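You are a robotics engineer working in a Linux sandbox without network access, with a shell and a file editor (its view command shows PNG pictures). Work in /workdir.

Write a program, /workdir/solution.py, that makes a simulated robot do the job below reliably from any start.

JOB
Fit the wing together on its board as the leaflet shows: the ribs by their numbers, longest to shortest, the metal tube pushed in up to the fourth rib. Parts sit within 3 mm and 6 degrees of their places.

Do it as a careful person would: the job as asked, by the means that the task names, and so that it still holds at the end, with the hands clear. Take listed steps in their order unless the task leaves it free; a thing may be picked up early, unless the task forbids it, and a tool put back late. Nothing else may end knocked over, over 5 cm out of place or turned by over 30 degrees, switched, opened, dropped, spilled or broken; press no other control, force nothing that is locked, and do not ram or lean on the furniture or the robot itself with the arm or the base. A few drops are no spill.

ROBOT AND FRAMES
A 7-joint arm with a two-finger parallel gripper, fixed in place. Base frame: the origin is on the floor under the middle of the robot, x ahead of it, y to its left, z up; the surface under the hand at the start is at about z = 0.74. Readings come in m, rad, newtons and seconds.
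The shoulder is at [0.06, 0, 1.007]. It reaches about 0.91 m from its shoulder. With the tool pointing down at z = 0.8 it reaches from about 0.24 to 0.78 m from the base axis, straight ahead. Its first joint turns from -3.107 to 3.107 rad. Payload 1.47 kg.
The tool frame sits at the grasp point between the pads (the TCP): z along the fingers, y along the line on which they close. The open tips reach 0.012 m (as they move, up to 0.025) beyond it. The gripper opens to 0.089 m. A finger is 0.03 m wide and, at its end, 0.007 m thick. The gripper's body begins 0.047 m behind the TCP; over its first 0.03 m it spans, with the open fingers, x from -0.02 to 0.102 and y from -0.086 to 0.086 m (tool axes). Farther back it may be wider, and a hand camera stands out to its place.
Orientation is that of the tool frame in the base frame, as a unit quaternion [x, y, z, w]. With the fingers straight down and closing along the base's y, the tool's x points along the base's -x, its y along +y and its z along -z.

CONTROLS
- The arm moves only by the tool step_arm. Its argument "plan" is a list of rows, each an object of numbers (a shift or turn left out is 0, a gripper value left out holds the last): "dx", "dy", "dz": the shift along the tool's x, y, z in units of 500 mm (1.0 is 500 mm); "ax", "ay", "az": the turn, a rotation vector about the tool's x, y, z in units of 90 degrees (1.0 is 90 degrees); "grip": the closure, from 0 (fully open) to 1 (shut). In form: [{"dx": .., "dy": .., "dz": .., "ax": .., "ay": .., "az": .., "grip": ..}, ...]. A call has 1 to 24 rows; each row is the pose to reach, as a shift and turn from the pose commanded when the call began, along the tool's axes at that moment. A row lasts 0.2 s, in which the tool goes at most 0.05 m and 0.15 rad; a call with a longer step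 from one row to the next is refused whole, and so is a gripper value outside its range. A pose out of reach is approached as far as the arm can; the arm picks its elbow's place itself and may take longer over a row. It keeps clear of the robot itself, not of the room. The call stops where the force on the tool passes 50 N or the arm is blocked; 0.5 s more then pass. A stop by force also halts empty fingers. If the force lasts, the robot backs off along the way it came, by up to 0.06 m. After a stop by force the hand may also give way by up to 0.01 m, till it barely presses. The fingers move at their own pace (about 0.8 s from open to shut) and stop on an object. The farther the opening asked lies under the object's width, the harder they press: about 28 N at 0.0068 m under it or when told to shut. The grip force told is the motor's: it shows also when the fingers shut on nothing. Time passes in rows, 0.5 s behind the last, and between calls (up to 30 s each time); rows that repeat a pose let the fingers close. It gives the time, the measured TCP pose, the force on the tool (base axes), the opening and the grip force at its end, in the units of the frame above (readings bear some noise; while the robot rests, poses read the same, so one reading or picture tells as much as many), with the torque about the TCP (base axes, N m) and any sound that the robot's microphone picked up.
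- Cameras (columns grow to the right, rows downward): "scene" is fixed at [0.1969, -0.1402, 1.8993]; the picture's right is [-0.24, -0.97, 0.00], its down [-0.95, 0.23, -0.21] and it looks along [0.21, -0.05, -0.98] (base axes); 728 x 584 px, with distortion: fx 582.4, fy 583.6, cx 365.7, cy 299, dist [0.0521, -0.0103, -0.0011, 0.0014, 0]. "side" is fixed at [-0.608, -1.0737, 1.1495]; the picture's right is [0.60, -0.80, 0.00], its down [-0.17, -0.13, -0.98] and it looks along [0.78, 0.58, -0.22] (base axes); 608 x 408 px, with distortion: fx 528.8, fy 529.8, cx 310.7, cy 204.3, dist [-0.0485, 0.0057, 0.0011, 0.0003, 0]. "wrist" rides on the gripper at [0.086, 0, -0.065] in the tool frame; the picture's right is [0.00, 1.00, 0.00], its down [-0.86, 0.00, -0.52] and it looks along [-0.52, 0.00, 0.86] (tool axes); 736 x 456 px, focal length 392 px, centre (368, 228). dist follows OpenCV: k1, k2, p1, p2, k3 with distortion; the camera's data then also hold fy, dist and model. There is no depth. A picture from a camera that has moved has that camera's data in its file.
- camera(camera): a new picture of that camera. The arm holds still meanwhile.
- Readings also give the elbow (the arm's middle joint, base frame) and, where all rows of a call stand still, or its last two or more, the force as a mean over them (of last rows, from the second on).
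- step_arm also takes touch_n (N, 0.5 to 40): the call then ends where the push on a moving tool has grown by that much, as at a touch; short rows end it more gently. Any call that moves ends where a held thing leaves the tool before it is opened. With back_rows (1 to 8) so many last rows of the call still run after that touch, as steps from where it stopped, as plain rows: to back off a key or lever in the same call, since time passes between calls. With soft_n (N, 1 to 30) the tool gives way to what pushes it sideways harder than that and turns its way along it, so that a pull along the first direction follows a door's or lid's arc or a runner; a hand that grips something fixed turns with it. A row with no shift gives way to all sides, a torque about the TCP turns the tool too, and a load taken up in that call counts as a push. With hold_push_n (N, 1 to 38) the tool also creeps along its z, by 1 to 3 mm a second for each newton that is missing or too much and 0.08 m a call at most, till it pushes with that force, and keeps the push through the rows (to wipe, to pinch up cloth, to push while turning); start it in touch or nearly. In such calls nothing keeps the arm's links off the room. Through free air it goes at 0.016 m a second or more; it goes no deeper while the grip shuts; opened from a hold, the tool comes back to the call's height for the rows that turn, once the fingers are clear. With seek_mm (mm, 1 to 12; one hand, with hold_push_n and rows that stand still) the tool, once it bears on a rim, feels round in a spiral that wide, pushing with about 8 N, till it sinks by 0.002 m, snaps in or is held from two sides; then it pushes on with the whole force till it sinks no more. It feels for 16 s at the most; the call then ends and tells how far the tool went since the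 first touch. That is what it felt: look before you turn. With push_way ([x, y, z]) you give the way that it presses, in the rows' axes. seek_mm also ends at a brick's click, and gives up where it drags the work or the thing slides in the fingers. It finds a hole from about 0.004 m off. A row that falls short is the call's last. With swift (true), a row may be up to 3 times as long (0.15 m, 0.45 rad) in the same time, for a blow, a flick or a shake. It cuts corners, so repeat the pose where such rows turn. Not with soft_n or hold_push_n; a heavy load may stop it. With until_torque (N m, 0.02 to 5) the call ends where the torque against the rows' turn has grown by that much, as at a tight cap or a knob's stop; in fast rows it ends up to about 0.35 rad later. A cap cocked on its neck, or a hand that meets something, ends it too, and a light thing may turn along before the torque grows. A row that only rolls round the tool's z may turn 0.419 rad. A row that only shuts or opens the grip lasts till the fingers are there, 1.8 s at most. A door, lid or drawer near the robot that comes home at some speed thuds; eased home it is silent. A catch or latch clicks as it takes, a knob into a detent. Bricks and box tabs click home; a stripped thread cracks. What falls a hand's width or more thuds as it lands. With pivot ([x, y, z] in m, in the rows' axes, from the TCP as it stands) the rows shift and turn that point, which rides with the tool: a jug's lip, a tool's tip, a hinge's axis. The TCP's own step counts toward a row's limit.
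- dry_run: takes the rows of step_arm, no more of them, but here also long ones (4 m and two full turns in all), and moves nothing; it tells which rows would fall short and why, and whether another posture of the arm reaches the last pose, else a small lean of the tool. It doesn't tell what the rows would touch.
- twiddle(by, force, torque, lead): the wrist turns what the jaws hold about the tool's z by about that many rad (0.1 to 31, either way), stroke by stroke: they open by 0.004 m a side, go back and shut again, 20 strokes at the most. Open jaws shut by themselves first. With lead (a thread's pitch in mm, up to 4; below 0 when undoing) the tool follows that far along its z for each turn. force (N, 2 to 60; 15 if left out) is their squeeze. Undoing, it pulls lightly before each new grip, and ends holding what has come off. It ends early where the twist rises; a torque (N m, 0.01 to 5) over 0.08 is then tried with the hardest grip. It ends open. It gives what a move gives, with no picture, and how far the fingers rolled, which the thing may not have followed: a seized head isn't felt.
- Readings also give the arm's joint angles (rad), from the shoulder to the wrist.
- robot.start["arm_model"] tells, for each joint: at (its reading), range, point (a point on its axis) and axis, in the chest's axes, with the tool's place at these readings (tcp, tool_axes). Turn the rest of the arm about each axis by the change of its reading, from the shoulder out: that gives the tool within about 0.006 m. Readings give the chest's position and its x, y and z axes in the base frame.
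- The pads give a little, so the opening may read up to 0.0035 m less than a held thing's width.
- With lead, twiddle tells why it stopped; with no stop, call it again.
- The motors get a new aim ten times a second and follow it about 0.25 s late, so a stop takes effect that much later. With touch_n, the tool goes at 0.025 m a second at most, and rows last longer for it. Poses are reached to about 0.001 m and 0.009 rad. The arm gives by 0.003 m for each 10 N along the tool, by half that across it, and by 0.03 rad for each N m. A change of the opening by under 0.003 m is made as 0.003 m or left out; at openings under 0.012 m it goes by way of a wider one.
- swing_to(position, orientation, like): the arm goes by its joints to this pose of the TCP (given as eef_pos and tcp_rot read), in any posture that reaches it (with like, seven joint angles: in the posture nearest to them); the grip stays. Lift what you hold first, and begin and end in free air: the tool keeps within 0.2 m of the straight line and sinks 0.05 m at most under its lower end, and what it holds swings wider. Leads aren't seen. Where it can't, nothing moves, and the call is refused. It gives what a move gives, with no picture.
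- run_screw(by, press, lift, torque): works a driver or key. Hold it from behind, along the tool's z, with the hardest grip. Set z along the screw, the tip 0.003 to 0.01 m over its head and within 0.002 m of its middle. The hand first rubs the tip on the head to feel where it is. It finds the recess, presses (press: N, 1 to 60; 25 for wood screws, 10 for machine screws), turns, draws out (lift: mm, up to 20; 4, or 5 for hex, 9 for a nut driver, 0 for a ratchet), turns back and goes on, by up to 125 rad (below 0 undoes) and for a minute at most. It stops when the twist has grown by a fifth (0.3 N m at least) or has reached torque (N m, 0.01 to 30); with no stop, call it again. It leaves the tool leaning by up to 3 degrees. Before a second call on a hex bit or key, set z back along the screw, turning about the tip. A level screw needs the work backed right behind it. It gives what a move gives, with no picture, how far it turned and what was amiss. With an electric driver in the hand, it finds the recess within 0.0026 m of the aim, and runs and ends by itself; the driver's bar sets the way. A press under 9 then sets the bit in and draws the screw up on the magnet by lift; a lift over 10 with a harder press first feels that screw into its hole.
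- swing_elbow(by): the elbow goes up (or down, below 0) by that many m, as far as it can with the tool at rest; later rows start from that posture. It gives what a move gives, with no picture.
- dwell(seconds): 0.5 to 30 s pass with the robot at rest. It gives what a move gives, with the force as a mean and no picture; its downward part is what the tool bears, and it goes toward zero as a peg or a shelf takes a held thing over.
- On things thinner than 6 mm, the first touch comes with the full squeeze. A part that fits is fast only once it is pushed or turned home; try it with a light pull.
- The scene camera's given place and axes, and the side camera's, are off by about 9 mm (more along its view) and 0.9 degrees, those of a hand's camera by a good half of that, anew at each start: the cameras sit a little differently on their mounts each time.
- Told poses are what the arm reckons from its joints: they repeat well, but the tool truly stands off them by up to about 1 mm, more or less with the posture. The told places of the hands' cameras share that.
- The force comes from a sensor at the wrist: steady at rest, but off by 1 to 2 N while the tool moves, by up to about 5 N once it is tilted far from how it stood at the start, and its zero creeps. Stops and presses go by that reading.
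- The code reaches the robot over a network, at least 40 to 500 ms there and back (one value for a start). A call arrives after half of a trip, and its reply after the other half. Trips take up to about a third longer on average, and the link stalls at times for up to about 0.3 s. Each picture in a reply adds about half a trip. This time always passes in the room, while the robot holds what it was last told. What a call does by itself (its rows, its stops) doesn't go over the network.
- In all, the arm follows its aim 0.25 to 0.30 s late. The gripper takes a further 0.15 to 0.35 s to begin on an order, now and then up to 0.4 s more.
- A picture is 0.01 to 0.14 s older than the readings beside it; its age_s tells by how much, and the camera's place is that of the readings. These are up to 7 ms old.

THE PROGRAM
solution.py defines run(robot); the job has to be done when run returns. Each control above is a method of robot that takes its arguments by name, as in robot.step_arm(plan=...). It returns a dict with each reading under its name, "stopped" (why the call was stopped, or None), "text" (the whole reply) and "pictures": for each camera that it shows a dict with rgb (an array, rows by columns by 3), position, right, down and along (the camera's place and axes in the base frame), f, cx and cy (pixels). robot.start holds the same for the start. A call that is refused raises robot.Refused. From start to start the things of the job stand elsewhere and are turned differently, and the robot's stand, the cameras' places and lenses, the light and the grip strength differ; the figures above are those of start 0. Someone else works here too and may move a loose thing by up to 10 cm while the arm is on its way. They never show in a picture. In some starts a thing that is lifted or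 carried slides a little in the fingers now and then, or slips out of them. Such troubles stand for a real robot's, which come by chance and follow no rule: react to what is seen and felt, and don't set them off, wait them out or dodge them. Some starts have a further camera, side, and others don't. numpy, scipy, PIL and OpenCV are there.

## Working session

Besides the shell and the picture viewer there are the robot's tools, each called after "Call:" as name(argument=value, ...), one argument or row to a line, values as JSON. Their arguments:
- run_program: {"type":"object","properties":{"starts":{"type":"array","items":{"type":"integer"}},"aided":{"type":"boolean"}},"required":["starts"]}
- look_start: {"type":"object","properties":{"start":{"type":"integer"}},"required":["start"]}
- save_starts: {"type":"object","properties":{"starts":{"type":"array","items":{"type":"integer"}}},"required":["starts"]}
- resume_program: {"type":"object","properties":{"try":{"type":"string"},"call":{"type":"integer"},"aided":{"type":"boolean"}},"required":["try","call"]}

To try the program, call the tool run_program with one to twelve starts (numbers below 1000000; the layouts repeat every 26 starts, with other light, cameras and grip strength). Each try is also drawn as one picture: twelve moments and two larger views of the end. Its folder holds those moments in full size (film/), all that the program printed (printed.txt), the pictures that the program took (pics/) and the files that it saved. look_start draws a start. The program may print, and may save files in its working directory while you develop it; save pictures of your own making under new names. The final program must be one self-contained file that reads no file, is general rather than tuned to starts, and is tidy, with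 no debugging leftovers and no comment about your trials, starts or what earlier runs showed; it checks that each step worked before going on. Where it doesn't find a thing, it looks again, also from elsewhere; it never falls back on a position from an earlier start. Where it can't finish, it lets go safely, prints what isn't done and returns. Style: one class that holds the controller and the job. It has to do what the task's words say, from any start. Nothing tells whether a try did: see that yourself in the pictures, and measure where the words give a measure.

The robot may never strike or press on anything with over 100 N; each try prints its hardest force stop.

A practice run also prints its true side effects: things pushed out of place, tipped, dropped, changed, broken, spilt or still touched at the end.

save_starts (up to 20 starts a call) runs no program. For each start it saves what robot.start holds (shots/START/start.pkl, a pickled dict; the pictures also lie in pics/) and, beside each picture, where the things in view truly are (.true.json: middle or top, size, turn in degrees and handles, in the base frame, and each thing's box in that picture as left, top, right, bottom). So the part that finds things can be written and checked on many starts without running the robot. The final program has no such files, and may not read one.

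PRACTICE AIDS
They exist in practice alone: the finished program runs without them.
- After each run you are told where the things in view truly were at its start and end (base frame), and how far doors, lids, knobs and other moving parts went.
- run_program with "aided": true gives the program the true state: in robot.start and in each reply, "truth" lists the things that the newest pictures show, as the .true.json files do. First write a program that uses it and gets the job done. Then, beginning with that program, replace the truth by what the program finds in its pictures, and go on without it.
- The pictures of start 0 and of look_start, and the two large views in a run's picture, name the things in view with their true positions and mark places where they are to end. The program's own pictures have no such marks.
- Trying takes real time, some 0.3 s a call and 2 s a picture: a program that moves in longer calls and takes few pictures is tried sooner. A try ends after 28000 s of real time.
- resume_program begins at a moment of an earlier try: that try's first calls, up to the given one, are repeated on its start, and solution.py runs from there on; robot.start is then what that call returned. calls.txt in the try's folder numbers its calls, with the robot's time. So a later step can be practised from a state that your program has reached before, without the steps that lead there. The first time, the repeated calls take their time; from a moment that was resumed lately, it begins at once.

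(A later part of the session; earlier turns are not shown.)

```bash
cd /workdir && cat src/a_geometry.py src/b_vision.py
```

```text
"""Assembles the glider wing on its building board.

Lengths are in mm and poses are 4 x 4 matrices.  The board's frame has its origin in the middle
of the top face, x (u) from root to tip and y (v) toward the leading edge.  A part's frame has
its origin in the middle of its underside, x along it and y across it, where the fingers close.
"""
from copy import copy
from itertools import product
from types import SimpleNamespace

import cv2
import numpy as np
from scipy.spatial.transform import Rotation

TABLE_Z = 740.0
BOARD_Z = 760.0
RACK_Z = 744.0
REST_Z = 752.0
SHOULDER = np.array([60.0, 0.0, 1007.0])
FULL_OPENING = 88.9
CAMERA_TILT = 0.5429
CRUISE_Z = 865.0
TIPPING = 1.134
ATTEMPTS = 14
LOOKOUTS = ((425, 20), (320, -110), (0, 60), (620, 160), (560, -140), (380, 260), (-425, 20), (-320, -110), (0, -120),
            (-600, 120))
SHIFTS = ((0, 0), (0.7, 0), (-0.7, 0), (0, 0), (1.4, 0), (-1.4, 0), (0, 1), (0, -1), (2.6, 0), (-2.6, 0))
POKES = ((0, 0), (0, 1.4), (0, -1.4), (0, 2.8), (0, 4.2), (0, 5.6), (1.2, 0.7), (-1.2, 0.7), (1.2, -0.7), (-1.2, -0.7),
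         (0, -2.8))


# ---------------------------------------------------------------- poses

def pose(x=0.0, y=0.0, z=0.0, yaw=0.0, pitch=0.0, roll=0.0):
    matrix = np.eye(4)
    matrix[:3, :3] = Rotation.from_euler('ZYX', [yaw, pitch, roll]).as_matrix()
    matrix[:3, 3] = x, y, z
    return matrix


def twist(step):
    """The pose made of a shift (mm) and a rotation vector (mrad)."""
    matrix = np.eye(4)
    matrix[:3, :3] = cv2.Rodrigues(np.array(step[3:], float) / 1000)[0]
    matrix[:3, 3] = step[:3]
    return matrix


def untwist(matrix):
    return np.r_[matrix[:3, 3], Rotation.from_matrix(matrix[:3, :3]).as_rotvec() * 1000]


def inverse(matrix):
    result = np.eye(4)
    result[:3, :3] = matrix[:3, :3].T
    result[:3, 3] = -matrix[:3, :3].T @ matrix[:3, 3]
    return result


def apply(matrix, points):
    return np.asarray(points, float) @ matrix[:3, :3].T + matrix[:3, 3]


def shifted(matrix, step):
    result = matrix.copy()
    result[:3, 3] += step
    return result


def raised(matrix, height):
    return shifted(matrix, (0, 0, height))


def wrap(angle):
    return (angle + np.pi) % (2 * np.pi) - np.pi


def heading_of(matrix):
    return np.arctan2(matrix[1, 0], matrix[0, 0])


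def bearing_of(point):
    return np.arctan2(point[1] - SHOULDER[1], point[0] - SHOULDER[0])


def aligned(matrix, other):
    """A pose, turned end for end if that makes it head the same way as another."""
    return matrix @ pose(yaw=np.pi * (matrix[:3, 0] @ other[:3, 0] < 0))


def hand(point, heading, lean=0.0, roll=0.0):
    """The tool pointing down, its camera toward heading and its fingers leaning that way."""
    return pose(*point, heading, -lean, np.pi + roll)


def fingertip(opening):
    """How far the fingertips reach beyond the TCP."""
    return np.sqrt(55.0 ** 2 - (35.465 - (FULL_OPENING - opening) / 2) ** 2) - 30.0


CAMERA = pose(86, 0, -65, 0, -CAMERA_TILT) @ pose(yaw=np.pi / 2)
HAND = np.array([(0, 0, 25), (115, 25, -60), (115, -25, -60), (115, 0, -110), (0, 70, -50), (0, -70, -50),
                 (0, 0, -150), (0, 0, -300)])


def aimed(tool, point, distance):
    """The tool's pose, shifted so that the camera looks straight at a point."""
    return shifted(tool, point - apply(tool @ CAMERA, (0, 0, distance)))


def viewpoint(point, distance, heading, lean):
    return aimed(hand(point, heading, lean), point, distance)


def strain(tool):
    """How hard a pose is for the arm: 0 when easy, over 1 at the end of its reach or of its wrist's turn."""
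    wrist = apply(tool, (0, 0, -247)) - SHOULDER
    axial = wrist @ tool[:3, 2]
    stretch = np.hypot(axial, np.sqrt(wrist @ wrist - axial ** 2) - 76)
    turn = abs(wrap(heading_of(tool) - bearing_of(tool[:3, 3])))
    return max(0.0, (stretch - 600) / 40, (230 - stretch) / 40, (turn - 2.3) / 0.6) ** 2 + 10 * (stretch > 644)


def intrusion(tool, width, points):
    """How deep the deepest of some points lies under or between the fingers, as they go round a part of this width."""
    x, y, z = apply(inverse(tool), points).T
    return np.min([17 - abs(x), width / 2 + 12 - abs(y), fingertip(width) - z], 0).max(initial=0)


def path(start, end, stride):
    """Poses from start to end, a row apart, turning the way that the wrist's last joint allows."""
    ends = []
    for matrix in (start, end):
        yaw, pitch, roll = Rotation.from_matrix(matrix[:3, :3]).as_euler('ZYX')
        bearing = bearing_of(matrix[:3, 3])
        ends.append(np.r_[matrix[:3, 3], bearing + wrap(yaw - bearing), pitch, roll % (2 * np.pi)])
    change = ends[1] - ends[0]
    turn = abs(change[3]) * 0.4 + np.linalg.norm(change[3:]) * 0.6 + np.linalg.norm(change[4:]) * 0.5
    count = int(np.ceil(max(np.linalg.norm(change[:3]) / stride, turn / 0.14, 1e-6)))
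    return [pose(*(ends[0] + change * (k + 1) / count)) for k in range(count)]


def trail(start, targets, stride):
    """Poses from start through all targets."""
    poses = [start]
    for target in targets:
        if np.abs(target - poses[-1]).max() > 1e-6:
            poses += path(poses[-1], target, stride)
    return poses[1:] or [start]


def nearest_on_path(poses, point):
    """The pose along a path of poses that lies nearest to a point."""
    options = []
    for start, end in zip(poses, poses[1:]):
        step = untwist(inverse(start) @ end)
        share = apply(inverse(start), point) @ step[:3] / max(step[:3] @ step[:3], 1e-9)
        options.append(start @ twist(step * np.clip(share, 0, 1)))
    return min(options, key=lambda option: np.linalg.norm(option[:3, 3] - point))


# ---------------------------------------------------------------- shapes

def prism(outline, axis, low, high, spacing=2.5):
    """A polygon drawn out along an axis, with sample points on all its edges."""
    outline = np.array(outline, float)
    sides = np.roll(outline, -1, 0) - outline
    turn = np.sign(np.sum(outline[:, 0] * sides[:, 1] - outline[:, 1] * sides[:, 0]))
    normals = np.insert(turn * sides[:, ::-1] * [1, -1], axis, 0, 1)
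    normals /= np.linalg.norm(normals, axis=1)[:, None]
    near, far = np.insert(outline, axis, low, 1), np.insert(outline, axis, high, 1)
    cap = np.eye(3)[axis]
    faces, samples = [near, far], []
    for i in range(len(outline)):
        j = (i + 1) % len(outline)
        faces.append(np.array([near[i], near[j], far[j], far[i]]))
        for a, b, first, second in ((near[i], near[j], normals[i], -cap), (far[i], far[j], normals[i], cap),
                                    (near[i], far[i], normals[i], normals[i - 1])):
            length = np.linalg.norm(b - a)
            count = max(1, round(length / (spacing if length > 30 else spacing / 2)) - 1)
            for share in (np.arange(count) + 1) / (count + 1):
                samples.append([a + (b - a) * share, (b - a) / length, first, second])
    return SimpleNamespace(faces=faces, samples=np.array(samples), corners=np.vstack([near, far]))


def moved(shape, matrix):
    samples = shape.samples @ matrix[:3, :3].T
    samples[:, 0] += matrix[:3, 3]
    return SimpleNamespace(faces=[apply(matrix, face) for face in shape.faces], samples=samples,
                           corners=apply(matrix, shape.corners))


def joined(shapes):
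    return SimpleNamespace(faces=[face for shape in shapes for face in shape.faces],
                           samples=np.vstack([shape.samples for shape in shapes]),
                           corners=np.vstack([shape.corners for shape in shapes]))


def slot(middle, width, mouth, floor):
    """Corners of a square slot, from low x to high x."""
    a, b = middle - width / 2, middle + width / 2
    return [(a, mouth), (a, floor), (b, floor), (b, mouth)]


def chord(u):
    return 190 - 6 * (u + 159) / 44


def spar_shape(height, sweep):
    top = []
    for x in np.arange(-154, 155, 44) / np.cos(sweep):
        top += [(x - 3.1, height), (x - 2.2, height - 2), (x - 2.2, height / 2),
                (x + 2.2, height / 2), (x + 2.2, height - 2), (x + 3.1, height)]
    bottom = [(-166, 0)] + slot(-44, 9.2, 0, 3) + [(168, 0)]
    return prism(bottom + [(168, height)] + top[::-1] + [(-166, height)], 1, -2, 2)


def rib_top(c, x):
    s = ((c - 34) / 2 + 10.65 - x) / c
    return 1.4 * c * (0.2969 * np.sqrt(s) - 0.126 * s - 0.3516 * s ** 2 + 0.2843 * s ** 3 - 0.1015 * s ** 4)


def rib_shape(c):
    half, main = (c - 34) / 2, 0.22 * c - 6.35
    notch, floor = main + 20, rib_top(c, main + 20) - 9
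    bottom = [(-half, 0)] + slot(main - 0.4 * c, 4.8, 0, 6) + slot(main, 4.6, 0, 7) + [(half, 0)]
    nose = [(x, rib_top(c, x)) for x in np.linspace(half, notch + 4.2, 4)]
    dip = [(notch + 3.25, floor + 7), (notch + 3.25, floor), (notch - 3.25, floor), (notch - 3.25, floor + 7.5)]
    back = [(x, rib_top(c, x)) for x in np.linspace(notch - 4.2, -half, 13)]
    return prism(bottom + nose + dip + back, 1, -2, 2)


def tip_shape(low=0.0):
    flat = slot(-32.6, 5.4, 15, 2.5) + slot(26.1, 4.6, 15, 2.5) + slot(46.1, 7.5, 15, 6)
    arc = [(55.25, 15), (55.1, 9), (54, 4.4), (52, 0.6), (48, -3.5), (44, -6.25), (40, -8.3), (30, -11.6),
           (20, -13.55), (10, -14.65)]
    return prism(flat + arc + [(0, -15)] + [(-x, y) for x, y in arc[::-1]], 2, low, 16)


def box_outline(width, height):
    return [(-width / 2, 0), (width / 2, 0), (width / 2, height), (-width / 2, height)]


def make_part(name, kind, body, place, tips, spots, rolls=(), face=None):
    """A part with its place on the board.

    tips is the height above its underside to which the fingertips go, spots are the points along it where
    the fingers find room at that place, and rolls are the angles by which it can fall over.
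    """
    length, width, height = np.ptp(body.corners, axis=0)
    part = SimpleNamespace(name=name, kind=kind, material=kind, body=body, shape=face or body, place=place,
                           length=length, width=width, height=height, roll=0.0, offset=np.eye(4),
                           tips=tips, spots={spot: abs(spot - spots[0]) / 150 for spot in spots}, crowding={},
                           balance=0.05 * length * (kind == 'rib'), crosswise=False,
                           pose=None, hint=None, last_seen=None, blocked=[], open_side=0, fitted=False)
    part.fallen = [posture_of(part, roll) for roll in np.radians(rolls)]
    return part


def resting(body, roll):
    """The pose that rolls a body and lays it centred on the plane z = 0."""
    _, y, z = apply(pose(roll=roll), body.corners).T
    return pose(0, -(y.min() + y.max()) / 2, -z.min(), roll=roll)


def posture_of(part, roll):
    """A part that has rolled by an angle, as a part of its own; its place is where it can be laid down."""
    posture = copy(part)
    posture.roll, posture.offset, posture.tips = roll, resting(part.body, roll), None
    posture.body = posture.shape = moved(part.body, posture.offset)
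    _, posture.width, posture.height = np.ptp(posture.body.corners, axis=0)
    posture.spots = {part.balance + step: abs(step) / 100 + 2 * (abs(step) > 9)
                     for step in range(-168, 169, 8 if part.kind == 'rib' else 24)
                     if abs(part.balance + step) < part.length / 2 + 5}
    if part.kind == 'spar':
        posture.material = 'rib'
        posture.place = pose(-5, 6, 8, roll=0.45) if abs(roll) > 2.5 else part.place
    elif part.kind == 'tip':
        posture.tips, posture.place = 5, pose(100, -99)
    elif part.kind == 'tube':
        posture.place = pose(0, 152, TABLE_Z - BOARD_Z)
    elif part.kind == 'rib' and roll:
        side, (u, v, _) = 2 * np.sign(roll), part.place[:3, 3]
        posture.place = pose(np.clip(u + 12, -140, 140), v - 7, 13, np.pi / 2)
        if abs(roll) > 0.7:
            posture.material = 'face'
            posture.shape = moved(prism(part.body.faces[0][:, ::2], 1, side - 0.01, side + 0.01), posture.offset)
    elif part.kind != 'rib':
        posture.crosswise, posture.place = True, pose(-5, -7, 12.6, -np.pi / 2, 0.0296)
        posture.spots = {135: 0, -135: 0, 150: 0.3, -150: 0.3, 0: 4}
    return posture


def section(part, spot):
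    """The middle and the width of a part where the fingers close on it, and the height that their tips go to."""
    x, y, z = part.body.samples[:, 0].T
    near = abs(x - spot) < 15
    y, z = y[near], z[near]
    tips = z.min() - 1 if np.ptp(y) > 10 else max(z.min() - 1, z.max() - 14)
    return (y.min() + y.max()) / 2, np.ptp(y), tips if part.tips is None else part.tips


def make_parts():
    """The parts in the leaflet's order."""
    nose = prism([(-4.5, 0), (3, 0), (4.5, 2), (4.5, 5.5), (1.8, 10.2), (-4.5, 14)], 0, -167, 167)
    wedge = prism([(11, 0), (11, 8), (-11, 4), (-11, 0)], 0, -167, 167)
    tube = prism([(4 * np.cos(a), 4 + 4 * np.sin(a)) for a in np.arange(16) * np.pi / 8], 0, -85, 85)
    spar_spots, edge_spots = (0, -18, 24, 55, -72, 80, -103, 103), (0, -24, 24, -55, 55, -80, 80, -103, 103)
    ribs = [make_part(f'rib {i + 1}', 'rib', rib_shape(chord(u)), pose(u, 46.35 - 0.22 * chord(u), 0, np.pi / 2),
                      7, (max(0, 10 - 3 * i), -6), (90, -90, 50, -50, 25, -25))
            for i, u in enumerate(range(-159, 150, 44))]
    return [
        make_part('main spar', 'spar', spar_shape(14, 0), pose(-5, 40), 4, spar_spots, (90, -90, 180)),
        make_part('rear spar', 'spar', spar_shape(12, 0.05449), pose(-5, -27.6, 0, 0.05449), 3.5, spar_spots,
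                  (90, -90, 180)),
        make_part('leading edge', 'edge', nose, pose(-5, 82.82, 0, -0.03816), 0.5, edge_spots, (90, -120)),
        make_part('trailing edge', 'edge', wedge, pose(-5, -70.68, 0, 0.09787), -1.2, edge_spots, (90, -90)),
        *ribs,
        make_part('carbon spar', 'carbon', prism(box_outline(6, 9), 0, -160, 160), pose(-5, 60, 12.5, 0, 0.021),
                  2, (0, -44, 44, -88, 88), (90,)),
        make_part('tip block', 'tip', tip_shape(), pose(166.7, 13.9, 0, np.pi / 2), 11, (0,), face=tip_shape(15.99)),
        make_part('tube', 'tube', tube, pose(-114, 13, 8), -1, (-28, -12))]


def jig_blocks(parts):
    """The orange blocks that are glued to the board."""
    def block(length, top, at):
        return moved(prism([(0, 0), (5, 0), (5, top), (1.5, top), (0, top - 1.5)], 0, -length / 2, length / 2), at)

    blocks = []
    for part in parts[:4]:
        top = 7 if part.height > 10 else 4.5
        for x in np.array([-132, 132]) / part.place[0, 0]:
            for turn in (0, np.pi):
                blocks.append(block(12, top, part.place @ pose(x, yaw=turn) @ pose(y=part.width / 2 + 0.35)))
        if part.kind == 'spar':
            blocks.append(moved(prism(box_outline(16, 2.6), 0, -4, 4), part.place @ pose(-44)))
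        else:
            for turn in (-np.pi / 2, np.pi / 2):
                blocks.append(block(part.width, top, part.place @ pose(yaw=turn) @ pose(y=167.5)))
    return blocks + [block(16, 7, pose(182.4, 14, 0, -np.pi / 2))]


def plan_lines():
    """Sample points and directions on the lines that are printed on the board."""
    ends = [((u, 40 + 0.28 * chord(u), 0), (u, 40 - 0.72 * chord(u), 0)) for u in range(-159, 150, 44)]
    ends += [((-170, 40 + k * chord(-170), 0), (160, 40 + k * chord(160), 0)) for k in (0, -0.4, 0.28, -0.72)]
    samples = []
    for a, b in np.array(ends, float):
        length = np.linalg.norm(b - a)
        samples += [[a + (b - a) * s / length - [0, 0.17, 0], (b - a) / length] for s in np.arange(1.5, length, 3)]
    return np.array(samples)


# ---------------------------------------------------------------- pictures

TABLE_TINT = np.array([-0.28, -0.21])


def tint_of(colours):
    """Log ratios of red and of blue to green."""
    logs = np.log(colours + 4)
    return logs[..., 0] - logs[..., 1], logs[..., 2] - logs[..., 1]


def white_balance(rgb):
    """Gains that give the green table its true tint, or None if the picture shows no table."""
    colours = cv2.blur(rgb, (5, 5))[::4, ::4].reshape(-1, 3).astype(np.float32)
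    red, blue = tint_of(colours)
    green = (red < -0.06) & (blue < -0.08) & (red + blue < -0.33) & (colours[:, 1] > 40)
    if green.mean() < 0.05:
        return None
    shift = TABLE_TINT - [np.median(red[green]), np.median(blue[green])]
    return np.exp([shift[0], 0, shift[1]]).astype(np.float32)


def is_table(colours):
    red, blue = tint_of(colours)
    return (red < -0.1) & (blue < -0.05) & (colours[..., 1] > 12)


def is_paper(colours, white):
    """Whether colours can be those of the board's paper, which looks warmer in the shade of wood."""
    red, blue = tint_of(colours)
    level = colours[..., 1] / white
    return (red - blue < np.interp(level, (0.35, 0.85), (0.47, 0.19))) & (red > -0.13) & (level > 0.16)


def is_kind(colours, kind, white):
    """Whether colours can be those of a part of this kind."""
    red, blue = tint_of(colours)
    if kind == 'sheet':
        return is_paper(colours, white)
    if kind == 'block':
        return (red > 0.3) & (red - blue > 0.7)
    if kind == 'tip':
        return (red > 0.5) & (blue > -0.4) & (colours[..., 0] > 0.25 * white)
    if kind == 'carbon':
        level = colours[..., 1] / white
        return (red > -0.1) & (red - blue < np.interp(level, (0.15, 0.3), (0.2, 0.08))) & (level < 0.7)
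    if kind == 'tube':
        return (red > -0.1) & (red - blue < 0.2)
    if kind == 'face':
        return (red > 0) & (red < 0.26) & (red - blue > 0.25) & (colours[..., 1] > 0.45 * white)
    if kind == 'edge':
        return (red > -0.04) & (red < 0.3) & (red - blue > 0.12) & (colours[..., 1] > 0.2 * white)
    return (red > 0.02) & (red < 0.62) & (red - blue > 0.25)


def make_view(picture, position, opening, gains):
    """A picture with the tool's pose; the picture's axes tell the tool's turn more finely than the readings."""
    axes = Rotation.from_matrix(np.array([picture['right'], picture['down'], picture['along']]).T).as_matrix()
    tool = pose(*position)
    tool[:3, :3] = axes @ CAMERA[:3, :3].T
    rgb = np.asarray(picture['rgb']).astype(np.float32)
    image = rgb * gains
    burnt = (rgb[..., 0] > 248) & (image[..., 2] < 0.85 * image[..., 1])
    image[burnt, 0] = np.maximum(image[burnt, 0], 1.08 * image[burnt, 1])
    table = is_table(cv2.blur(image, (3, 3)))
    white = min(250.0, 1.75 * np.median(image[..., 1][table])) if table.mean() > 0.01 else 200.0
    return SimpleNamespace(image=image, camera=tool @ CAMERA, tool=tool, opening=opening, white=white,
                           focal=picture['f'], centre=np.array([picture['cx'], picture['cy']]) - 0.5)


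def project(view, points):
    """Pixels of points that are given in the camera's frame."""
    return points[..., :2] / np.maximum(points[..., 2:], 5) * view.focal + view.centre


def paint(view, shape, relation, scale=1):
    """The mask of a shape whose pose in the camera's frame is relation."""
    mask = np.zeros(np.array(view.image.shape[:2]) * scale, np.uint8)
    for face in shape.faces:
        points = apply(relation, face)
        if points[:, 2].min() < 10:
            points = clip_near(points)
        if len(points):
            pixels = (project(view, points) + 0.5) * scale - 0.5
            cv2.fillPoly(mask, [np.round(pixels * 16).astype(np.int32)], 1, shift=4)
    return mask


def clip_near(points, near=10):
    kept = []
    for a, b in zip(points, np.roll(points, -1, 0)):
        if a[2] >= near:
            kept.append(a)
        if (a[2] >= near) != (b[2] >= near):
            kept.append(a + (b - a) * (near - a[2]) / (b[2] - a[2]))
    return np.array(kept)


def unhidden(view, mount):
    """The mask of the pixels that the fingers leave free."""
    end, half = fingertip(view.opening), view.opening / 2
    fingers = [prism([(side * half, end), (side * (half + 7.5), end), (side * (half + 9), end - 17),
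                      (side * (half + 13), end - 17), (side * (half + 24), end - 70), (side * half, end - 70)],
                     0, -15.5, 15.5, 50) for side in (-1, 1)]
    mask = paint(view, joined(fingers), inverse(CAMERA @ mount))
    mask[[0, -1]] = 0
    free = cv2.dilate(mask, np.ones((9, 9), np.uint8)) == 0
    free[:2], free[-2:], free[:, :2], free[:, -2:] = False, False, False, False
    return free


def read_mask(mask, pixels):
    """A mask's values at pixels; False outside the picture."""
    cells = np.round(pixels).astype(int)
    inside = (cells >= 0).all(-1) & (cells < mask.shape[::-1]).all(-1)
    cells = np.where(inside[..., None], cells, 0)
    return inside & (mask[cells[..., 1], cells[..., 0]] > 0)


def read_image(view, pixels):
    pixels = pixels.astype(np.float32)
    return cv2.remap(view.image, pixels[..., 0], pixels[..., 1], cv2.INTER_LINEAR, borderMode=cv2.BORDER_REPLICATE)


def colours_at(view, points):
    return read_image(view, project(view, apply(view.seen, points))[None])[0]


def crosswise(view, points, directions, relation):
    """Pixels of points on edges, and unit vectors across those edges in the picture."""
    pixels = project(view, apply(relation, points))
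    along = project(view, apply(relation, points + 0.1 * directions)) - pixels
    along /= np.linalg.norm(along, axis=1)[:, None] + 1e-12
    return pixels, along[:, ::-1] * [1, -1]


def outline(view, shape, relation):
    """The visible points of a shape's outline: in its frame, as pixels, and their outward normals."""
    eye = inverse(relation)[:3, 3]
    points, directions, first, second = shape.samples.transpose(1, 0, 2)
    rim = ((eye - points) * first).sum(1) * ((eye - points) * second).sum(1) < 0
    rim &= apply(relation, points)[:, 2] > 20
    points = points[rim]
    pixels, normals = crosswise(view, points, directions[rim], relation)
    mask = paint(view, shape, relation, 2)
    ahead, behind = (read_mask(mask, (pixels + side * normals) * 2 + 0.5) for side in (1.2, -1.2))
    normals[ahead] *= -1
    keep = (ahead != behind) & read_mask(view.free, pixels)
    return points[keep], pixels[keep], normals[keep]


def profiles(view, pixels, normals, offsets, spread=1):
    """Colours along the normals, and whether the fingers leave them free."""
    spots = pixels[:, None] + normals[:, None] * offsets[:, None]
    sideways = (normals[:, ::-1] * [1, -1])[:, None]
    colours = np.mean([read_image(view, spots + k * sideways) for k in range(-spread, spread + 1)], 0)
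    return colours, read_mask(view.free, spots)


NO_MARKS = np.zeros((0, 3)), np.zeros((0, 2)), np.zeros((0, 2))


def contrast(inner, outer):
    """Weights that tell two lights apart, mainly by tint, as shading changes their brightness."""
    change, mean = outer - inner, outer + inner
    share = (change * mean).sum(-1, keepdims=True) / ((mean * mean).sum(-1, keepdims=True) + 1e-12)
    weights = change - 0.96 * share * mean
    return weights, np.maximum((weights * change).sum(-1), 1e-12)


def outline_marks(view, shape, kind, relation, reach):
    """Points of a shape's outline, each with the nearest place where the picture shows that outline."""
    points, pixels, normals = outline(view, shape, relation)
    if not len(points):
        return NO_MARKS
    offsets = np.arange(-reach - 4, reach + 4.1, 0.5)
    colours, free = profiles(view, pixels, normals, offsets)
    body = is_kind(colours, kind, view.white) & free
    if kind == 'tip':
        ground = colours[..., 0] - colours[..., 1] < 0.15 * view.white
    elif kind in ('face', 'carbon'):
        ground = ~body
    elif kind == 'sheet':
        ground = is_table(colours) | is_kind(colours, 'rib', view.white)
    else:
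        ground = is_table(colours) | is_paper(colours, view.white) & read_mask(view.board, pixels)[:, None]
        if kind == 'tube':
            ground |= is_kind(colours, 'rib', view.white)
        else:
            body &= ~ground
    ground &= free & ~body
    light = (colours / 255) ** 2.2
    at = np.arange(8, len(offsets) - 8)
    steep = contrast(np.roll(light, 2, 1), np.roll(light, -2, 1))[1]
    edge = (steep[:, at] >= steep[:, at - 1]) & (steep[:, at] > steep[:, at + 1])
    edge &= steep[:, at] > 0.12 * contrast(light[:, at - 6], light[:, at + 6])[1]
    edge &= (ground[:, at + 4] | ground[:, at + 7]) & (body[:, at - 3] | body[:, at - 6]) & ~ground[:, at - 3]
    found = edge.any(1)
    best = at[np.where(edge, np.abs(offsets[at]), np.inf).argmin(1)][found]
    window = np.take_along_axis(light[found], (best[:, None] + np.arange(-5, 6))[..., None], 1)
    inner, outer = window[:, :2].mean(1), window[:, -2:].mean(1)
    weights, total = contrast(inner, outer)
    level = ((window - inner[:, None]) * weights[:, None]).sum(2) / total[:, None]
    shift = offsets[best] - 2.75 + 0.5 * (1 - np.clip(2 * level - 0.5, 0, 1)).sum(1)
    return points[found], pixels[found] + normals[found] * shift[:, None], normals[found]


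def line_marks(view, lines, relation, reach):
    """Points of the printed lines, each with the place where the picture shows a line."""
    pixels, normals = crosswise(view, lines[:, 0], lines[:, 1], relation)
    keep = read_mask(view.free, pixels) & (apply(relation, lines[:, 0])[:, 2] > 20)
    if not keep.any():
        return NO_MARKS
    points, pixels, normals = lines[keep, 0], pixels[keep], normals[keep]
    offsets = np.arange(-reach - 4, reach + 4.1, 0.5)
    colours, free = profiles(view, pixels, normals, offsets, 3)
    red = colours[..., 0]
    paper = is_paper(colours, view.white) & free
    depth = np.minimum(red[:, :-14], red[:, 14:]) - red[:, 7:-7]
    depth *= paper[:, :-14] & paper[:, 14:] & (np.abs(red[:, :-14] - red[:, 14:]) < 0.06 * view.white)
    depth *= colours[:, 7:-7, 2] > red[:, 7:-7] - 0.04 * view.white
    best, rows = depth.argmax(1), np.arange(len(depth))
    window = np.take_along_axis(red, best[:, None] + np.arange(15), 1)
    ink = np.clip(np.linspace(window[:, 0], window[:, -1], 15, axis=1) - window, 0, None) ** 2
    shift = offsets[best] + 0.5 * (ink * np.arange(15)).sum(1) / (ink.sum(1) + 1e-6)
    found = depth[rows, best] > 0.03 * view.white
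    return points[found], (pixels + normals * shift[:, None])[found], normals[found]


def adjust(views, relate, gauge, spreads, reaches):
    """Fits unknowns so that a model meets the pictures.

    relate(unknowns) gives the model's pose in each camera's frame, gauge(view, relation, reach) the marks,
    and spreads how far each unknown may be from zero.  Also returns how many marks agree.
    """
    spreads = np.array(spreads, float)
    unknowns = np.zeros(len(spreads))

    def misses(values):
        return np.concatenate([((project(view, apply(relation, points)) - pixels) * normals).sum(1)
                               for view, relation, (points, pixels, normals) in zip(views, relate(values), marks)])

    for reach in reaches:
        marks = [gauge(view, relation, reach) for view, relation in zip(views, relate(unknowns))]
        now = misses(unknowns)
        slopes = np.array([misses(unknowns + step) - now for step in np.eye(len(spreads)) * 0.1]).T * 10
        step = np.zeros(len(spreads))
        for scale in np.geomspace(reach, reach / 5, 5):
            weighted = slopes.T / (1 + ((now + slopes @ step) / scale) ** 2)
            step = -np.linalg.solve(weighted @ slopes + np.diag(spreads ** -2), weighted @ now + unknowns / spreads ** 2)
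        unknowns = unknowns + step
    return unknowns, int((np.abs(misses(unknowns)) < 1.0).sum())
```

```bash
cd /workdir && sed -n 1,400p src/d_robot.py
```

```text
# ---------------------------------------------------------------- the job

def require(condition, trouble):
    if not condition:
        raise RuntimeError(trouble)


class WingBuilder:
    """Moves the arm, looks through the hand's camera and fits the parts."""

    def __init__(self, robot):
        self.robot = robot
        self.reply = robot.start
        self.aim = self.measured()
        self.parts = make_parts()
        self.blocks = jig_blocks(self.parts)
        self.jig = joined(self.blocks)
        self.lines = plan_lines()
        self.sheet = prism([(-210, -117.5), (210, -117.5), (210, 117.5), (-210, 117.5)], 2, -0.01, 0, 5)
        self.slab = moved(prism(box_outline(235, 20), 0, -210, 210, 50), pose(z=-20))
        self.gains = None           # white balance
        self.mount = np.eye(4)      # the camera's true pose, seen from its told pose
        self.board = None           # the board's latest pose
        self.bench = None           # the board's first pose, round which things are laid out
        self.rack = None            # the pose of the ribs' rack
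        self.rest_z = REST_Z        # height of the strips' rest, as the arm reckons it
        self.held = None            # pose of the part in the fingers, in the tool's frame
        self.troubled = False       # whether something has gone amiss since the last review

    # ------------------------------------------------------------ the arm

    def measured(self):
        matrix = np.eye(4)
        matrix[:3, :3] = Rotation.from_quat(self.reply['tcp_rot']).as_matrix()
        matrix[:3, 3] = np.array(self.reply['eef_pos']) * 1000
        return matrix

    def opening(self):
        return self.reply['opening'] * 1000

    def follow(self, poses, opening=None, **options):
        """Runs through the poses, one a row; returns whether the last was reached."""
        for first in range(0, len(poses), 24):
            batch = poses[first:first + 24]
            rows = []
            for target in batch:
                step = untwist(inverse(self.aim) @ target) / ([500] * 3 + [500 * np.pi] * 3)
                rows.append(dict(zip(('dx', 'dy', 'dz', 'ax', 'ay', 'az'), map(float, step))))
                if opening is not None:
                    rows[-1]['grip'] = float(np.clip(1 - opening / FULL_OPENING, 0, 1))
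            self.reply = self.robot.step_arm(plan=rows, **options)
            self.trace(batch[-1], options)  #DEV
            here = self.measured()
            if 'lies on the row' in self.reply['text']:
                self.aim = nearest_on_path([self.aim] + batch, here[:3, 3])
                return False
            if self.reply['stopped'] or 'out of reach' in self.reply['text']:
                self.aim = here
                return False
            self.aim = batch[-1]
        return True

    def move(self, *targets, opening=None, stride=45.0, **options):
        return self.follow(trail(self.aim, targets, stride), opening, **options)

    def set_opening(self, opening):
        self.follow([self.aim], opening)

    def swing(self, target):
        """Goes by the joints into the elbow-up posture, which also makes the commanded pose known exactly."""
        bearing = bearing_of(target[:3, 3])
        like = [bearing, -0.2, 0, 2.0, 0, 1.3, wrap(bearing - heading_of(target))]
        try:
            self.reply = self.robot.swing_to(position=list(target[:3, 3] / 1000), like=list(map(float, like)),
                                             orientation=list(Rotation.from_matrix(target[:3, :3]).as_quat()))
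        except self.robot.Refused as error:
            self.note('swing refused', error)  #DEV
            return False
        self.trace(target, 'swing')  #DEV
        self.aim = self.measured() if self.reply['stopped'] else target
        return not self.reply['stopped']

    def unwind(self):
        """Takes up the elbow-up posture in the free air before the shoulder."""
        self.swing(pose(*SHOULDER[:2], 1030, bearing_of(self.aim[:3, 3])) @ hand((340, 0, 0), 0))

    def hazard(self, tool, load=()):
        """A cost for a pose that strains the arm or brings hand or load near the leaflet or the arm's foot."""
        points = apply(tool, np.vstack([HAND, *load]))
        depth = 130 - np.linalg.norm(points[:, :2] - SHOULDER[:2], axis=1).min()
        if self.bench is not None:
            u, v, z = apply(inverse(self.bench), points).T
            depth = max(depth, np.min([270 - abs(u), v - 220 - 0.25 * z, 260 - z], 0).max())
        return 3 * strain(tool) + max(0.0, depth) / 3

    def easiest(self, options):
        """Of pairs of a cost and a pose, the pose for which cost and hazard are least."""
        return min(options, key=lambda option: option[0] + self.hazard(option[1]))[1]

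    def upright_hand(self, place, height):
        """The tool at a height over a pose, closing across it, whichever way round is easier."""
        return self.easiest([(0.1 * abs(wrap(heading_of(place) + turn - heading_of(self.aim))),
                              place @ hand((0, 0, height), turn)) for turn in (0, np.pi)])

    def route(self, target, height, load=(), stride=45):
        """Poses up to a height and across to above the target, drawn back from the leaflet where need be."""
        start, end = (raised(tool, max(0.0, height - tool[2, 3])) for tool in (self.aim, target))
        back = np.zeros(3) if self.bench is None else -self.bench[:3, 1]
        options = []
        for first, second in product((0, 70, 140), repeat=2):
            poses = trail(self.aim, [start, shifted(start, first * back), shifted(end, second * back), end], stride)
            options.append(((first + second) / 70 + stride / 45 * sum(self.hazard(tool, load) for tool in poses), poses))
        return min(options, key=lambda option: option[0])[1]

    def travel(self, target, opening=None):
        """Brings the empty hand to a pose; returns whether it got there."""
        if self.aim[2, 3] < 830:
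            self.move(raised(self.aim, 835 - self.aim[2, 3]))
        for _ in range(2):
            poses = self.route(target, CRUISE_Z)
            if not self.follow(poses, opening):
                self.move(raised(self.aim, 40))
            if np.linalg.norm(self.aim[:3, 3] - poses[-1][:3, 3]) < 150:
                self.swing(poses[-1])
                return self.aim is target or self.move(target)
            self.unwind()
        return False

    # ------------------------------------------------------------ the camera

    def view_of(self, picture):
        if self.gains is None:
            self.gains = white_balance(picture['rgb'])
        gains = np.ones(3, np.float32) if self.gains is None else self.gains
        view = make_view(picture, self.measured()[:3, 3], self.opening(), gains)
        view.camera = view.camera @ self.mount
        view.seen = inverse(view.camera)
        view.free = view.board = view.clear = unhidden(view, self.mount)
        view.wing = view.wood = np.zeros_like(view.free)
        if self.board is not None:
            view.board = paint(view, self.sheet, view.seen @ self.board)
            slab, margin = paint(view, self.slab, view.seen @ self.board), np.ones((5, 5), np.uint8)
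            view.clear = view.free & (cv2.dilate(slab, margin) <= cv2.erode(view.board, margin))
            view.wing, view.wood = wing_masks(view, self.parts, self.board)
        return view

    def photo(self):
        self.reply = self.robot.dwell(seconds=0.5)
        picture = self.robot.camera(camera='wrist')['pictures']['wrist']
        self.keep(picture)  #DEV
        return self.view_of(picture)

    def look(self, tool, opening=FULL_OPENING):
        self.travel(tool, opening)
        return self.photo()

    def look_down(self, point, distance):
        """A view of a point from above."""
        return self.look(self.easiest([
            (2 * abs(lean - CAMERA_TILT) + abs(turn), viewpoint(point, distance, bearing_of(point) + turn, lean))
            for lean in (0.2, 0.35, CAMERA_TILT, 0.7, 0.9) for turn in (0, 0.4, -0.4)]))

    def look_across(self, part, place, farther=0):
        """A view of a part's whole length, from the side."""
        middle, distance = apply(place, (0, 0, part.height / 2)), 150 + part.length / 4 + farther
        return self.look(self.easiest([
            (cost + 0.2 * abs(wrap(heading - heading_of(self.aim))), viewpoint(middle, distance, heading, lean))
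            for heading in heading_of(place) + np.array([0.5, -0.5]) * np.pi
            for cost, lean in ((0, -0.1), (0.3, 0.05), (0.8, 0.2), (1.5, 1.05))]))

    # ------------------------------------------------------------ the board

    def board_marks(self, view, relation, reach):
        marks = line_marks(view, self.lines, relation, reach), outline_marks(view, self.jig, 'block', relation, reach)
        return [np.vstack(pair) for pair in zip(*marks)]

    def spot_board(self):
        """The board's rough pose and a view of it; looks round the table if it is not in sight."""
        if self.bench is None:
            view = self.photo()
            self.unwind()
        else:
            view = self.look_down(self.bench[:3, 3], 400)
        for bearing in (None, 0.35, -0.3, 0.9, -0.9, 0.0, 1.5, -1.5):
            if bearing is not None:
                point = apply(pose(*SHOULDER[:2], BOARD_Z, bearing), (400, 0, 0))
                view = self.look(viewpoint(point, 420, bearing, 0.3))
            rough = match_blocks(view, self.blocks)
            if rough is not None:
                view = self.look(viewpoint(rough[:3, 3], 330, heading_of(rough) + np.pi / 2, 0.3))
                rough = match_blocks(view, self.blocks)
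            if rough is not None:
                return rough, view
        raise RuntimeError('the board is nowhere to be seen')

    def find_board(self):
        """Finds the board; the first time, more views of it also tell how the camera sits on the hand."""
        first = self.bench is None
        rough, view = self.spot_board()
        views = [view]
        stations = ((-90, 190, 1, 0), (90, 170, 1, 0.1), (-110, 170, 0, 0), (110, 170, 0, 0), (120, 190, 2, 0),
                    (-100, 170, 2, 0))
        for u, distance, turn, lean in stations if first else stations[:2]:
            tool = viewpoint(apply(rough, (u, 0, 0)), distance, heading_of(rough) + turn * np.pi / 2, lean)
            require(self.travel(tool, FULL_OPENING), 'the hand does not get round the board')
            views.append(self.photo())

        def board_at(values):
            return rough @ twist([*values[6:9], 0, 0, values[9]])

        spreads = [10, 10, 10, 15, 15, 15] if first else [0.01] * 6
        values, count = adjust(views, lambda x: [inverse(view.camera @ twist(x[:6])) @ board_at(x) for view in views],
                               self.board_marks, spreads + [10, 10, 0.3, 20], (30, 20, 12, 6, 3, 2))
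        self.note('calibrated', values.round(2), count)  #DEV
        require(count > (2500 if first else 300), 'the views of the board do not agree')
        self.mount, self.board = self.mount @ twist(values[:6]), board_at(values)
        self.bench = self.board if first else self.bench

    def board_in(self, view, least=25):
        """The board's pose as this view shows it, free of the arm's own errors; the board slides easily."""
        values, count = adjust([view], lambda x: [view.seen @ self.board @ twist(x)], self.board_marks,
                               [1, 1, 0.2, 0.5, 0.5, 2], (6, 3, 2))
        board = self.board @ twist(values * (count > 35))
        count += len(outline_marks(view, self.sheet, 'sheet', view.seen @ board, 2)[0])
        self.note('board', values.round(2), count)  #DEV
        if count < least:
            self.board = None
            raise RuntimeError('the board is not where it was')
        if count > 200:
            self.board = self.board @ twist(values * [1, 1, 0, 0, 0, 1])
        return board

    # ------------------------------------------------------------ finding the parts

    def locate(self, part):
        """Looks over the table until the part is found; returns the posture in which it lies."""
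        side = -1 if part.kind in ('rib', 'tip') else 1
        points = [apply(self.bench, (side * u, v, -20)) for u, v in LOOKOUTS]
        if part.last_seen is None:
            ways = [self.survey_rack, self.search] if part.kind == 'rib' else [self.survey]
        else:
            points.insert(0, np.r_[part.last_seen, TABLE_Z])
            ways = [self.search, self.survey_rack] if part.kind == 'rib' else [self.search]
        for point in points:
            wide = self.look_down(point, 430)
            for way in ways:
                found = way(part, wide)
                if found:
                    return found
        raise RuntimeError('it is nowhere to be seen')

    def surfaces(self, place):
        """The heights at which a part may lie at this place."""
        u, v, _ = apply(inverse(self.board), place[:3, 3])
        return [BOARD_Z] if abs(u) < 210 and abs(v) < 118 else [self.rest_z, self.rest_z + TABLE_Z - REST_Z]

    def guess(self, postures, wide):
        """Rough poses of the things in a wide view that may be a part in one of these postures, the likeliest first."""
        layers, bars, guesses = materials(wide), [], []
        for material, length, width in sorted({(posture.material, *bar_size(posture)) for posture in postures}):
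            taken = [(bar, length, 14) for bar in bars]
            if material == 'rib' and length < 200 and self.rack is not None:
                taken.append((self.rack, 230, 60))
            bars += [bar for bar in find_bars(wide, layers[material], length, width, 756, 0.35)[:8]
                     if not any(overlap(bar, length, *other) for other in taken)]
        for bar in bars:
            scores = []
            for posture in postures:
                place, _ = fit(posture, raised(bar, -3 - posture.height / 2), [wide], [6, 4, 3, 0.1, 15, 20])
                score = likeness(wide, layers[posture.material], posture.shape, place)
                scores.append(score + (score > 0.4 and right_wood(posture, wide, place)))
            if max(scores) > 0.4 and np.linalg.norm((bar[:3, 3] - SHOULDER)[:2]) < 880:
                guesses.append((max(scores), bar))
        self.note('guesses', [(round(float(score), 2), bar[:2, 3].round()) for score, bar in guesses])  #DEV
        return [bar for _, bar in sorted(guesses, key=lambda guess: -guess[0])]

    def survey(self, part, wide):
        """Looks closely at each thing that may be the part, lying as it was laid out; returns it, or None."""
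        for bar in self.guess([part], wide):
            if self.surfaces(bar) == [BOARD_Z] and part.kind == 'tube':
                continue
            if part.kind == 'tip':
                close, surfaces = self.look_down(bar[:3, 3], 220), self.surfaces(bar)[-1:]
            else:
                close, surfaces = self.look_across(part, raised(bar, -7)), self.surfaces(bar)
            place = measure(part, bar, [wide, close], surfaces)
            score = likeness(close, materials(close)['rib' if part.kind == 'edge' else part.kind], part.shape, place)
            self.note('measured', part.name, 0, show(place), round(score, 2), right_wood(part, close, place))  #DEV
            likely = score > {'edge': 0.72, 'tube': 0.42}.get(part.kind, 0.5) and right_wood(part, close, place)
            if likely and (part.kind != 'spar' or abs(roll_of(place)) < 0.2):
                part.pose = upright(part, place)
                if part.kind == 'edge' and abs(place[2, 3] - REST_Z) < 5 and part.pose[2, 0] == 0:
                    self.rest_z = place[2, 3]
                return part
        return None

    def search(self, part, wide):
        """As survey, for a part that may lie anyhow; returns the posture in which it is found, or None."""
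        alike = [other for other in self.parts if not other.fitted and other.pose is None
                 and (other.kind == part.kind or {other.kind, part.kind} == {'spar', 'edge'})]
        bars = self.guess([part, *part.fallen], wide)
        if part.hint is not None:
            bars.insert(0, raised(part.hint, part.height / 2))
            part.hint = None
        for bar in bars:
            close, surfaces = self.look_across(part, raised(bar, -7)), self.surfaces(bar)
            above = self.look_down(bar[:3, 3], 250)
            if part.kind == 'tube':
                found = posture_of(part, 0.0)
                place = settle(part, bar, [wide, above, close], range(740, 795, 4), [2, 1, 1, 0, 15, 10])
                share = np.mean([likeness(view, materials(view)['tube'], part.shape, place) for view in (above, close)])
            else:
                found, place, share = identify(alike, wide, bar, [above, close], surfaces + [surfaces[0] + 14])
            self.note('identified', found.name, round(np.degrees(found.roll)), show(place), round(share, 2))  #DEV
            if found.name == part.name and share > (0.48 if part.kind == 'rib' else 0.4) and place[2, 3] > TABLE_Z - 5:
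                found = as_gripped(part, found, between_ends(close, found, place) if part.kind == 'carbon' else place)
                if found is part and part.kind == 'edge' and surfaces == [BOARD_Z] and part.pose[2, 3] < BOARD_Z + 7:
                    part.pose[2, 3] = BOARD_Z + 1.5     # it may ride on the jig, so the fingers go down to the board
                found.crowding = crowding(above, found, found.pose)
                part.hint, part.open_side = found.pose, open_side(above, found, found.pose)
                return found
        return None

    def survey_rack(self, part, wide):
        """Finds the rack in a wide view and reads which rib stands where; returns the posture of this one, or None."""
        ribs = [rib for rib in self.parts if rib.kind == 'rib']
        for rack in find_bars(wide, materials(wide)['rib'], 212, 100, RACK_Z, 0.6)[:1]:
            rack = aligned(rack, pose(yaw=bearing_of(rack[:3, 3]) - np.pi / 2))
            views = [self.look(self.easiest([
                (2 * abs(lean - CAMERA_TILT), viewpoint(apply(rack, (x, -40, 0)), 260, heading_of(rack) + np.pi / 2, lean))
                for lean in (0.35, CAMERA_TILT, 0.7)])) for x in (-30, 30)]
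            rack, layers = fit_rack(views, rack)
            if self.rack is None:
                for rib, place in read_rack(views, layers, rack, ribs):
                    self.note('in rack', rib.name, show(place))  #DEV
                    rib.pose, self.rack = place, aligned(rack, place @ pose(yaw=-np.pi / 2))
                return part if part.pose is not None else None
            rack, others = aligned(rack, self.rack), [rib for rib in ribs if rib.pose is not None]
            for rib in others:
                rib.pose = rack @ inverse(self.rack) @ rib.pose
            self.rack, place = rack, find_stray(views, layers, rack, part, others)
            if place is not None:
                gap = min([abs(apply(inverse(place), rib.pose[:3, 3])[1]) for rib in others] + [26])
                shift = apply(inverse(rack), place[:3, 3])[1]
                self.note('stray', show(place), round(gap, 1), round(shift, 1))  #DEV
                found = part if gap > 17 and abs(shift) < 25 and len(part.blocked) < 2 else posture_of(part, 0.0)
                found.pose = upright(found, place)
                found.crowding = {} if found is part else crowding(views[0], found, found.pose)
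                return found
        return None

    # ------------------------------------------------------------ taking a part

    def goal(self, part, spot):
        """Where a part is to go; a strip that is laid crosswise gets the end with the fingers toward the robot."""
        return self.board @ part.place @ pose(yaw=np.pi * (part.crosswise and spot < 0))

    def plan_grip(self, part):
        """The tool's pose in the part's frame, its pose for taking it, and the width that it closes on."""
        on_table = part.pose[2, 3] < RACK_Z - 1.5 and part.kind != 'rib'
        rolls = (0, 0.05, 0.1) + ((0.2, 0.3) if on_table or part.kind == 'tube' else ())
        if part.width > 20:
            rolls = (0,)
        leans = (0, 0.17, 0.35, 0.5, 0.65) if part.kind == 'rib' else (0, 0.17, -0.15, 0.35, -0.3)
        ways = (0, np.pi) if part.kind in ('carbon', 'tube') else (0,)
        work = joined([self.sheet, self.jig] + [moved(other.body, other.place) for other in self.parts if other.fitted])
        work = apply(self.board, work.samples[:, 0])
        work = work[(abs(apply(inverse(part.pose), work)) < [part.length / 2 + 25, part.width / 2 + 20, 60]).all(1)]
        options = []
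        for spot, turn, lean in product(part.spots, (0, np.pi), leans):
            middle, width, tips = section(part, spot)
            corner = 15 * abs(np.sin(lean))
            tips = max(tips, corner - 3) if part.kind == 'tube' else tips + corner - (corner > 5) * (tips > 3) * 2
            grip = hand((spot, middle, tips), turn, lean) @ pose(z=-fingertip(width))
            cost = part.spots[spot] + 4 * abs(lean) + (lean < 0) + self.hazard(self.goal(part, spot) @ grip)
            cost += 1.5 * (part.kind == 'rib' and turn > 0) + 0.5 * (40 < abs(spot) < 86 and not on_table)
            for way, roll, sign in product(ways, rolls, (1, -1)):
                place = part.pose @ pose(yaw=way)
                tool = place @ pose(z=max(tips, 0) + 3 * roll) @ pose(roll=sign * roll) @ pose(z=-max(tips, 0)) @ grip
                room = 15 * part.crowding.get(-spot if way else spot, 0) + 2 * intrusion(tool, width, work)
                room += sum(3 + 2 * (tool[:3, 2] @ other[:3, 2] > 0.97) for other in part.blocked
                            if np.linalg.norm((tool - other)[:2, 3]) < 16)
                options.append((cost + 12 * roll + room + self.hazard(tool), grip, tool, place, width))
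        cost, grip, tool, part.pose, width = min(options, key=lambda option: option[0])
        self.note('grip', round(cost, 2), show(grip), show(tool), round(width, 1))  #DEV
        return grip, inverse(part.pose) @ tool, width

    def holding(self, width=None):
        """Whether the fingers hold something, or something of this width."""
        return (self.reply['grasp_force'] > 10 and self.opening() > 2.5
                and (width is None or -3 < self.opening() - width < 1.5))

    def pick(self, part, astray=False):
        """Checks the part's pose from just above it, grips it and lifts it; a part astray may show too little for that."""
        grip, reach, width = self.plan_grip(part)
        point = apply(part.pose, (0 if part.kind == 'rib' else grip[0, 3], 0, part.height))
        view = self.look(aimed(part.pose @ reach, point, 160), width + (5.5 if part.blocked else 9))
        ends = 3 if part.kind in ('rib', 'tip') else 0.01
```

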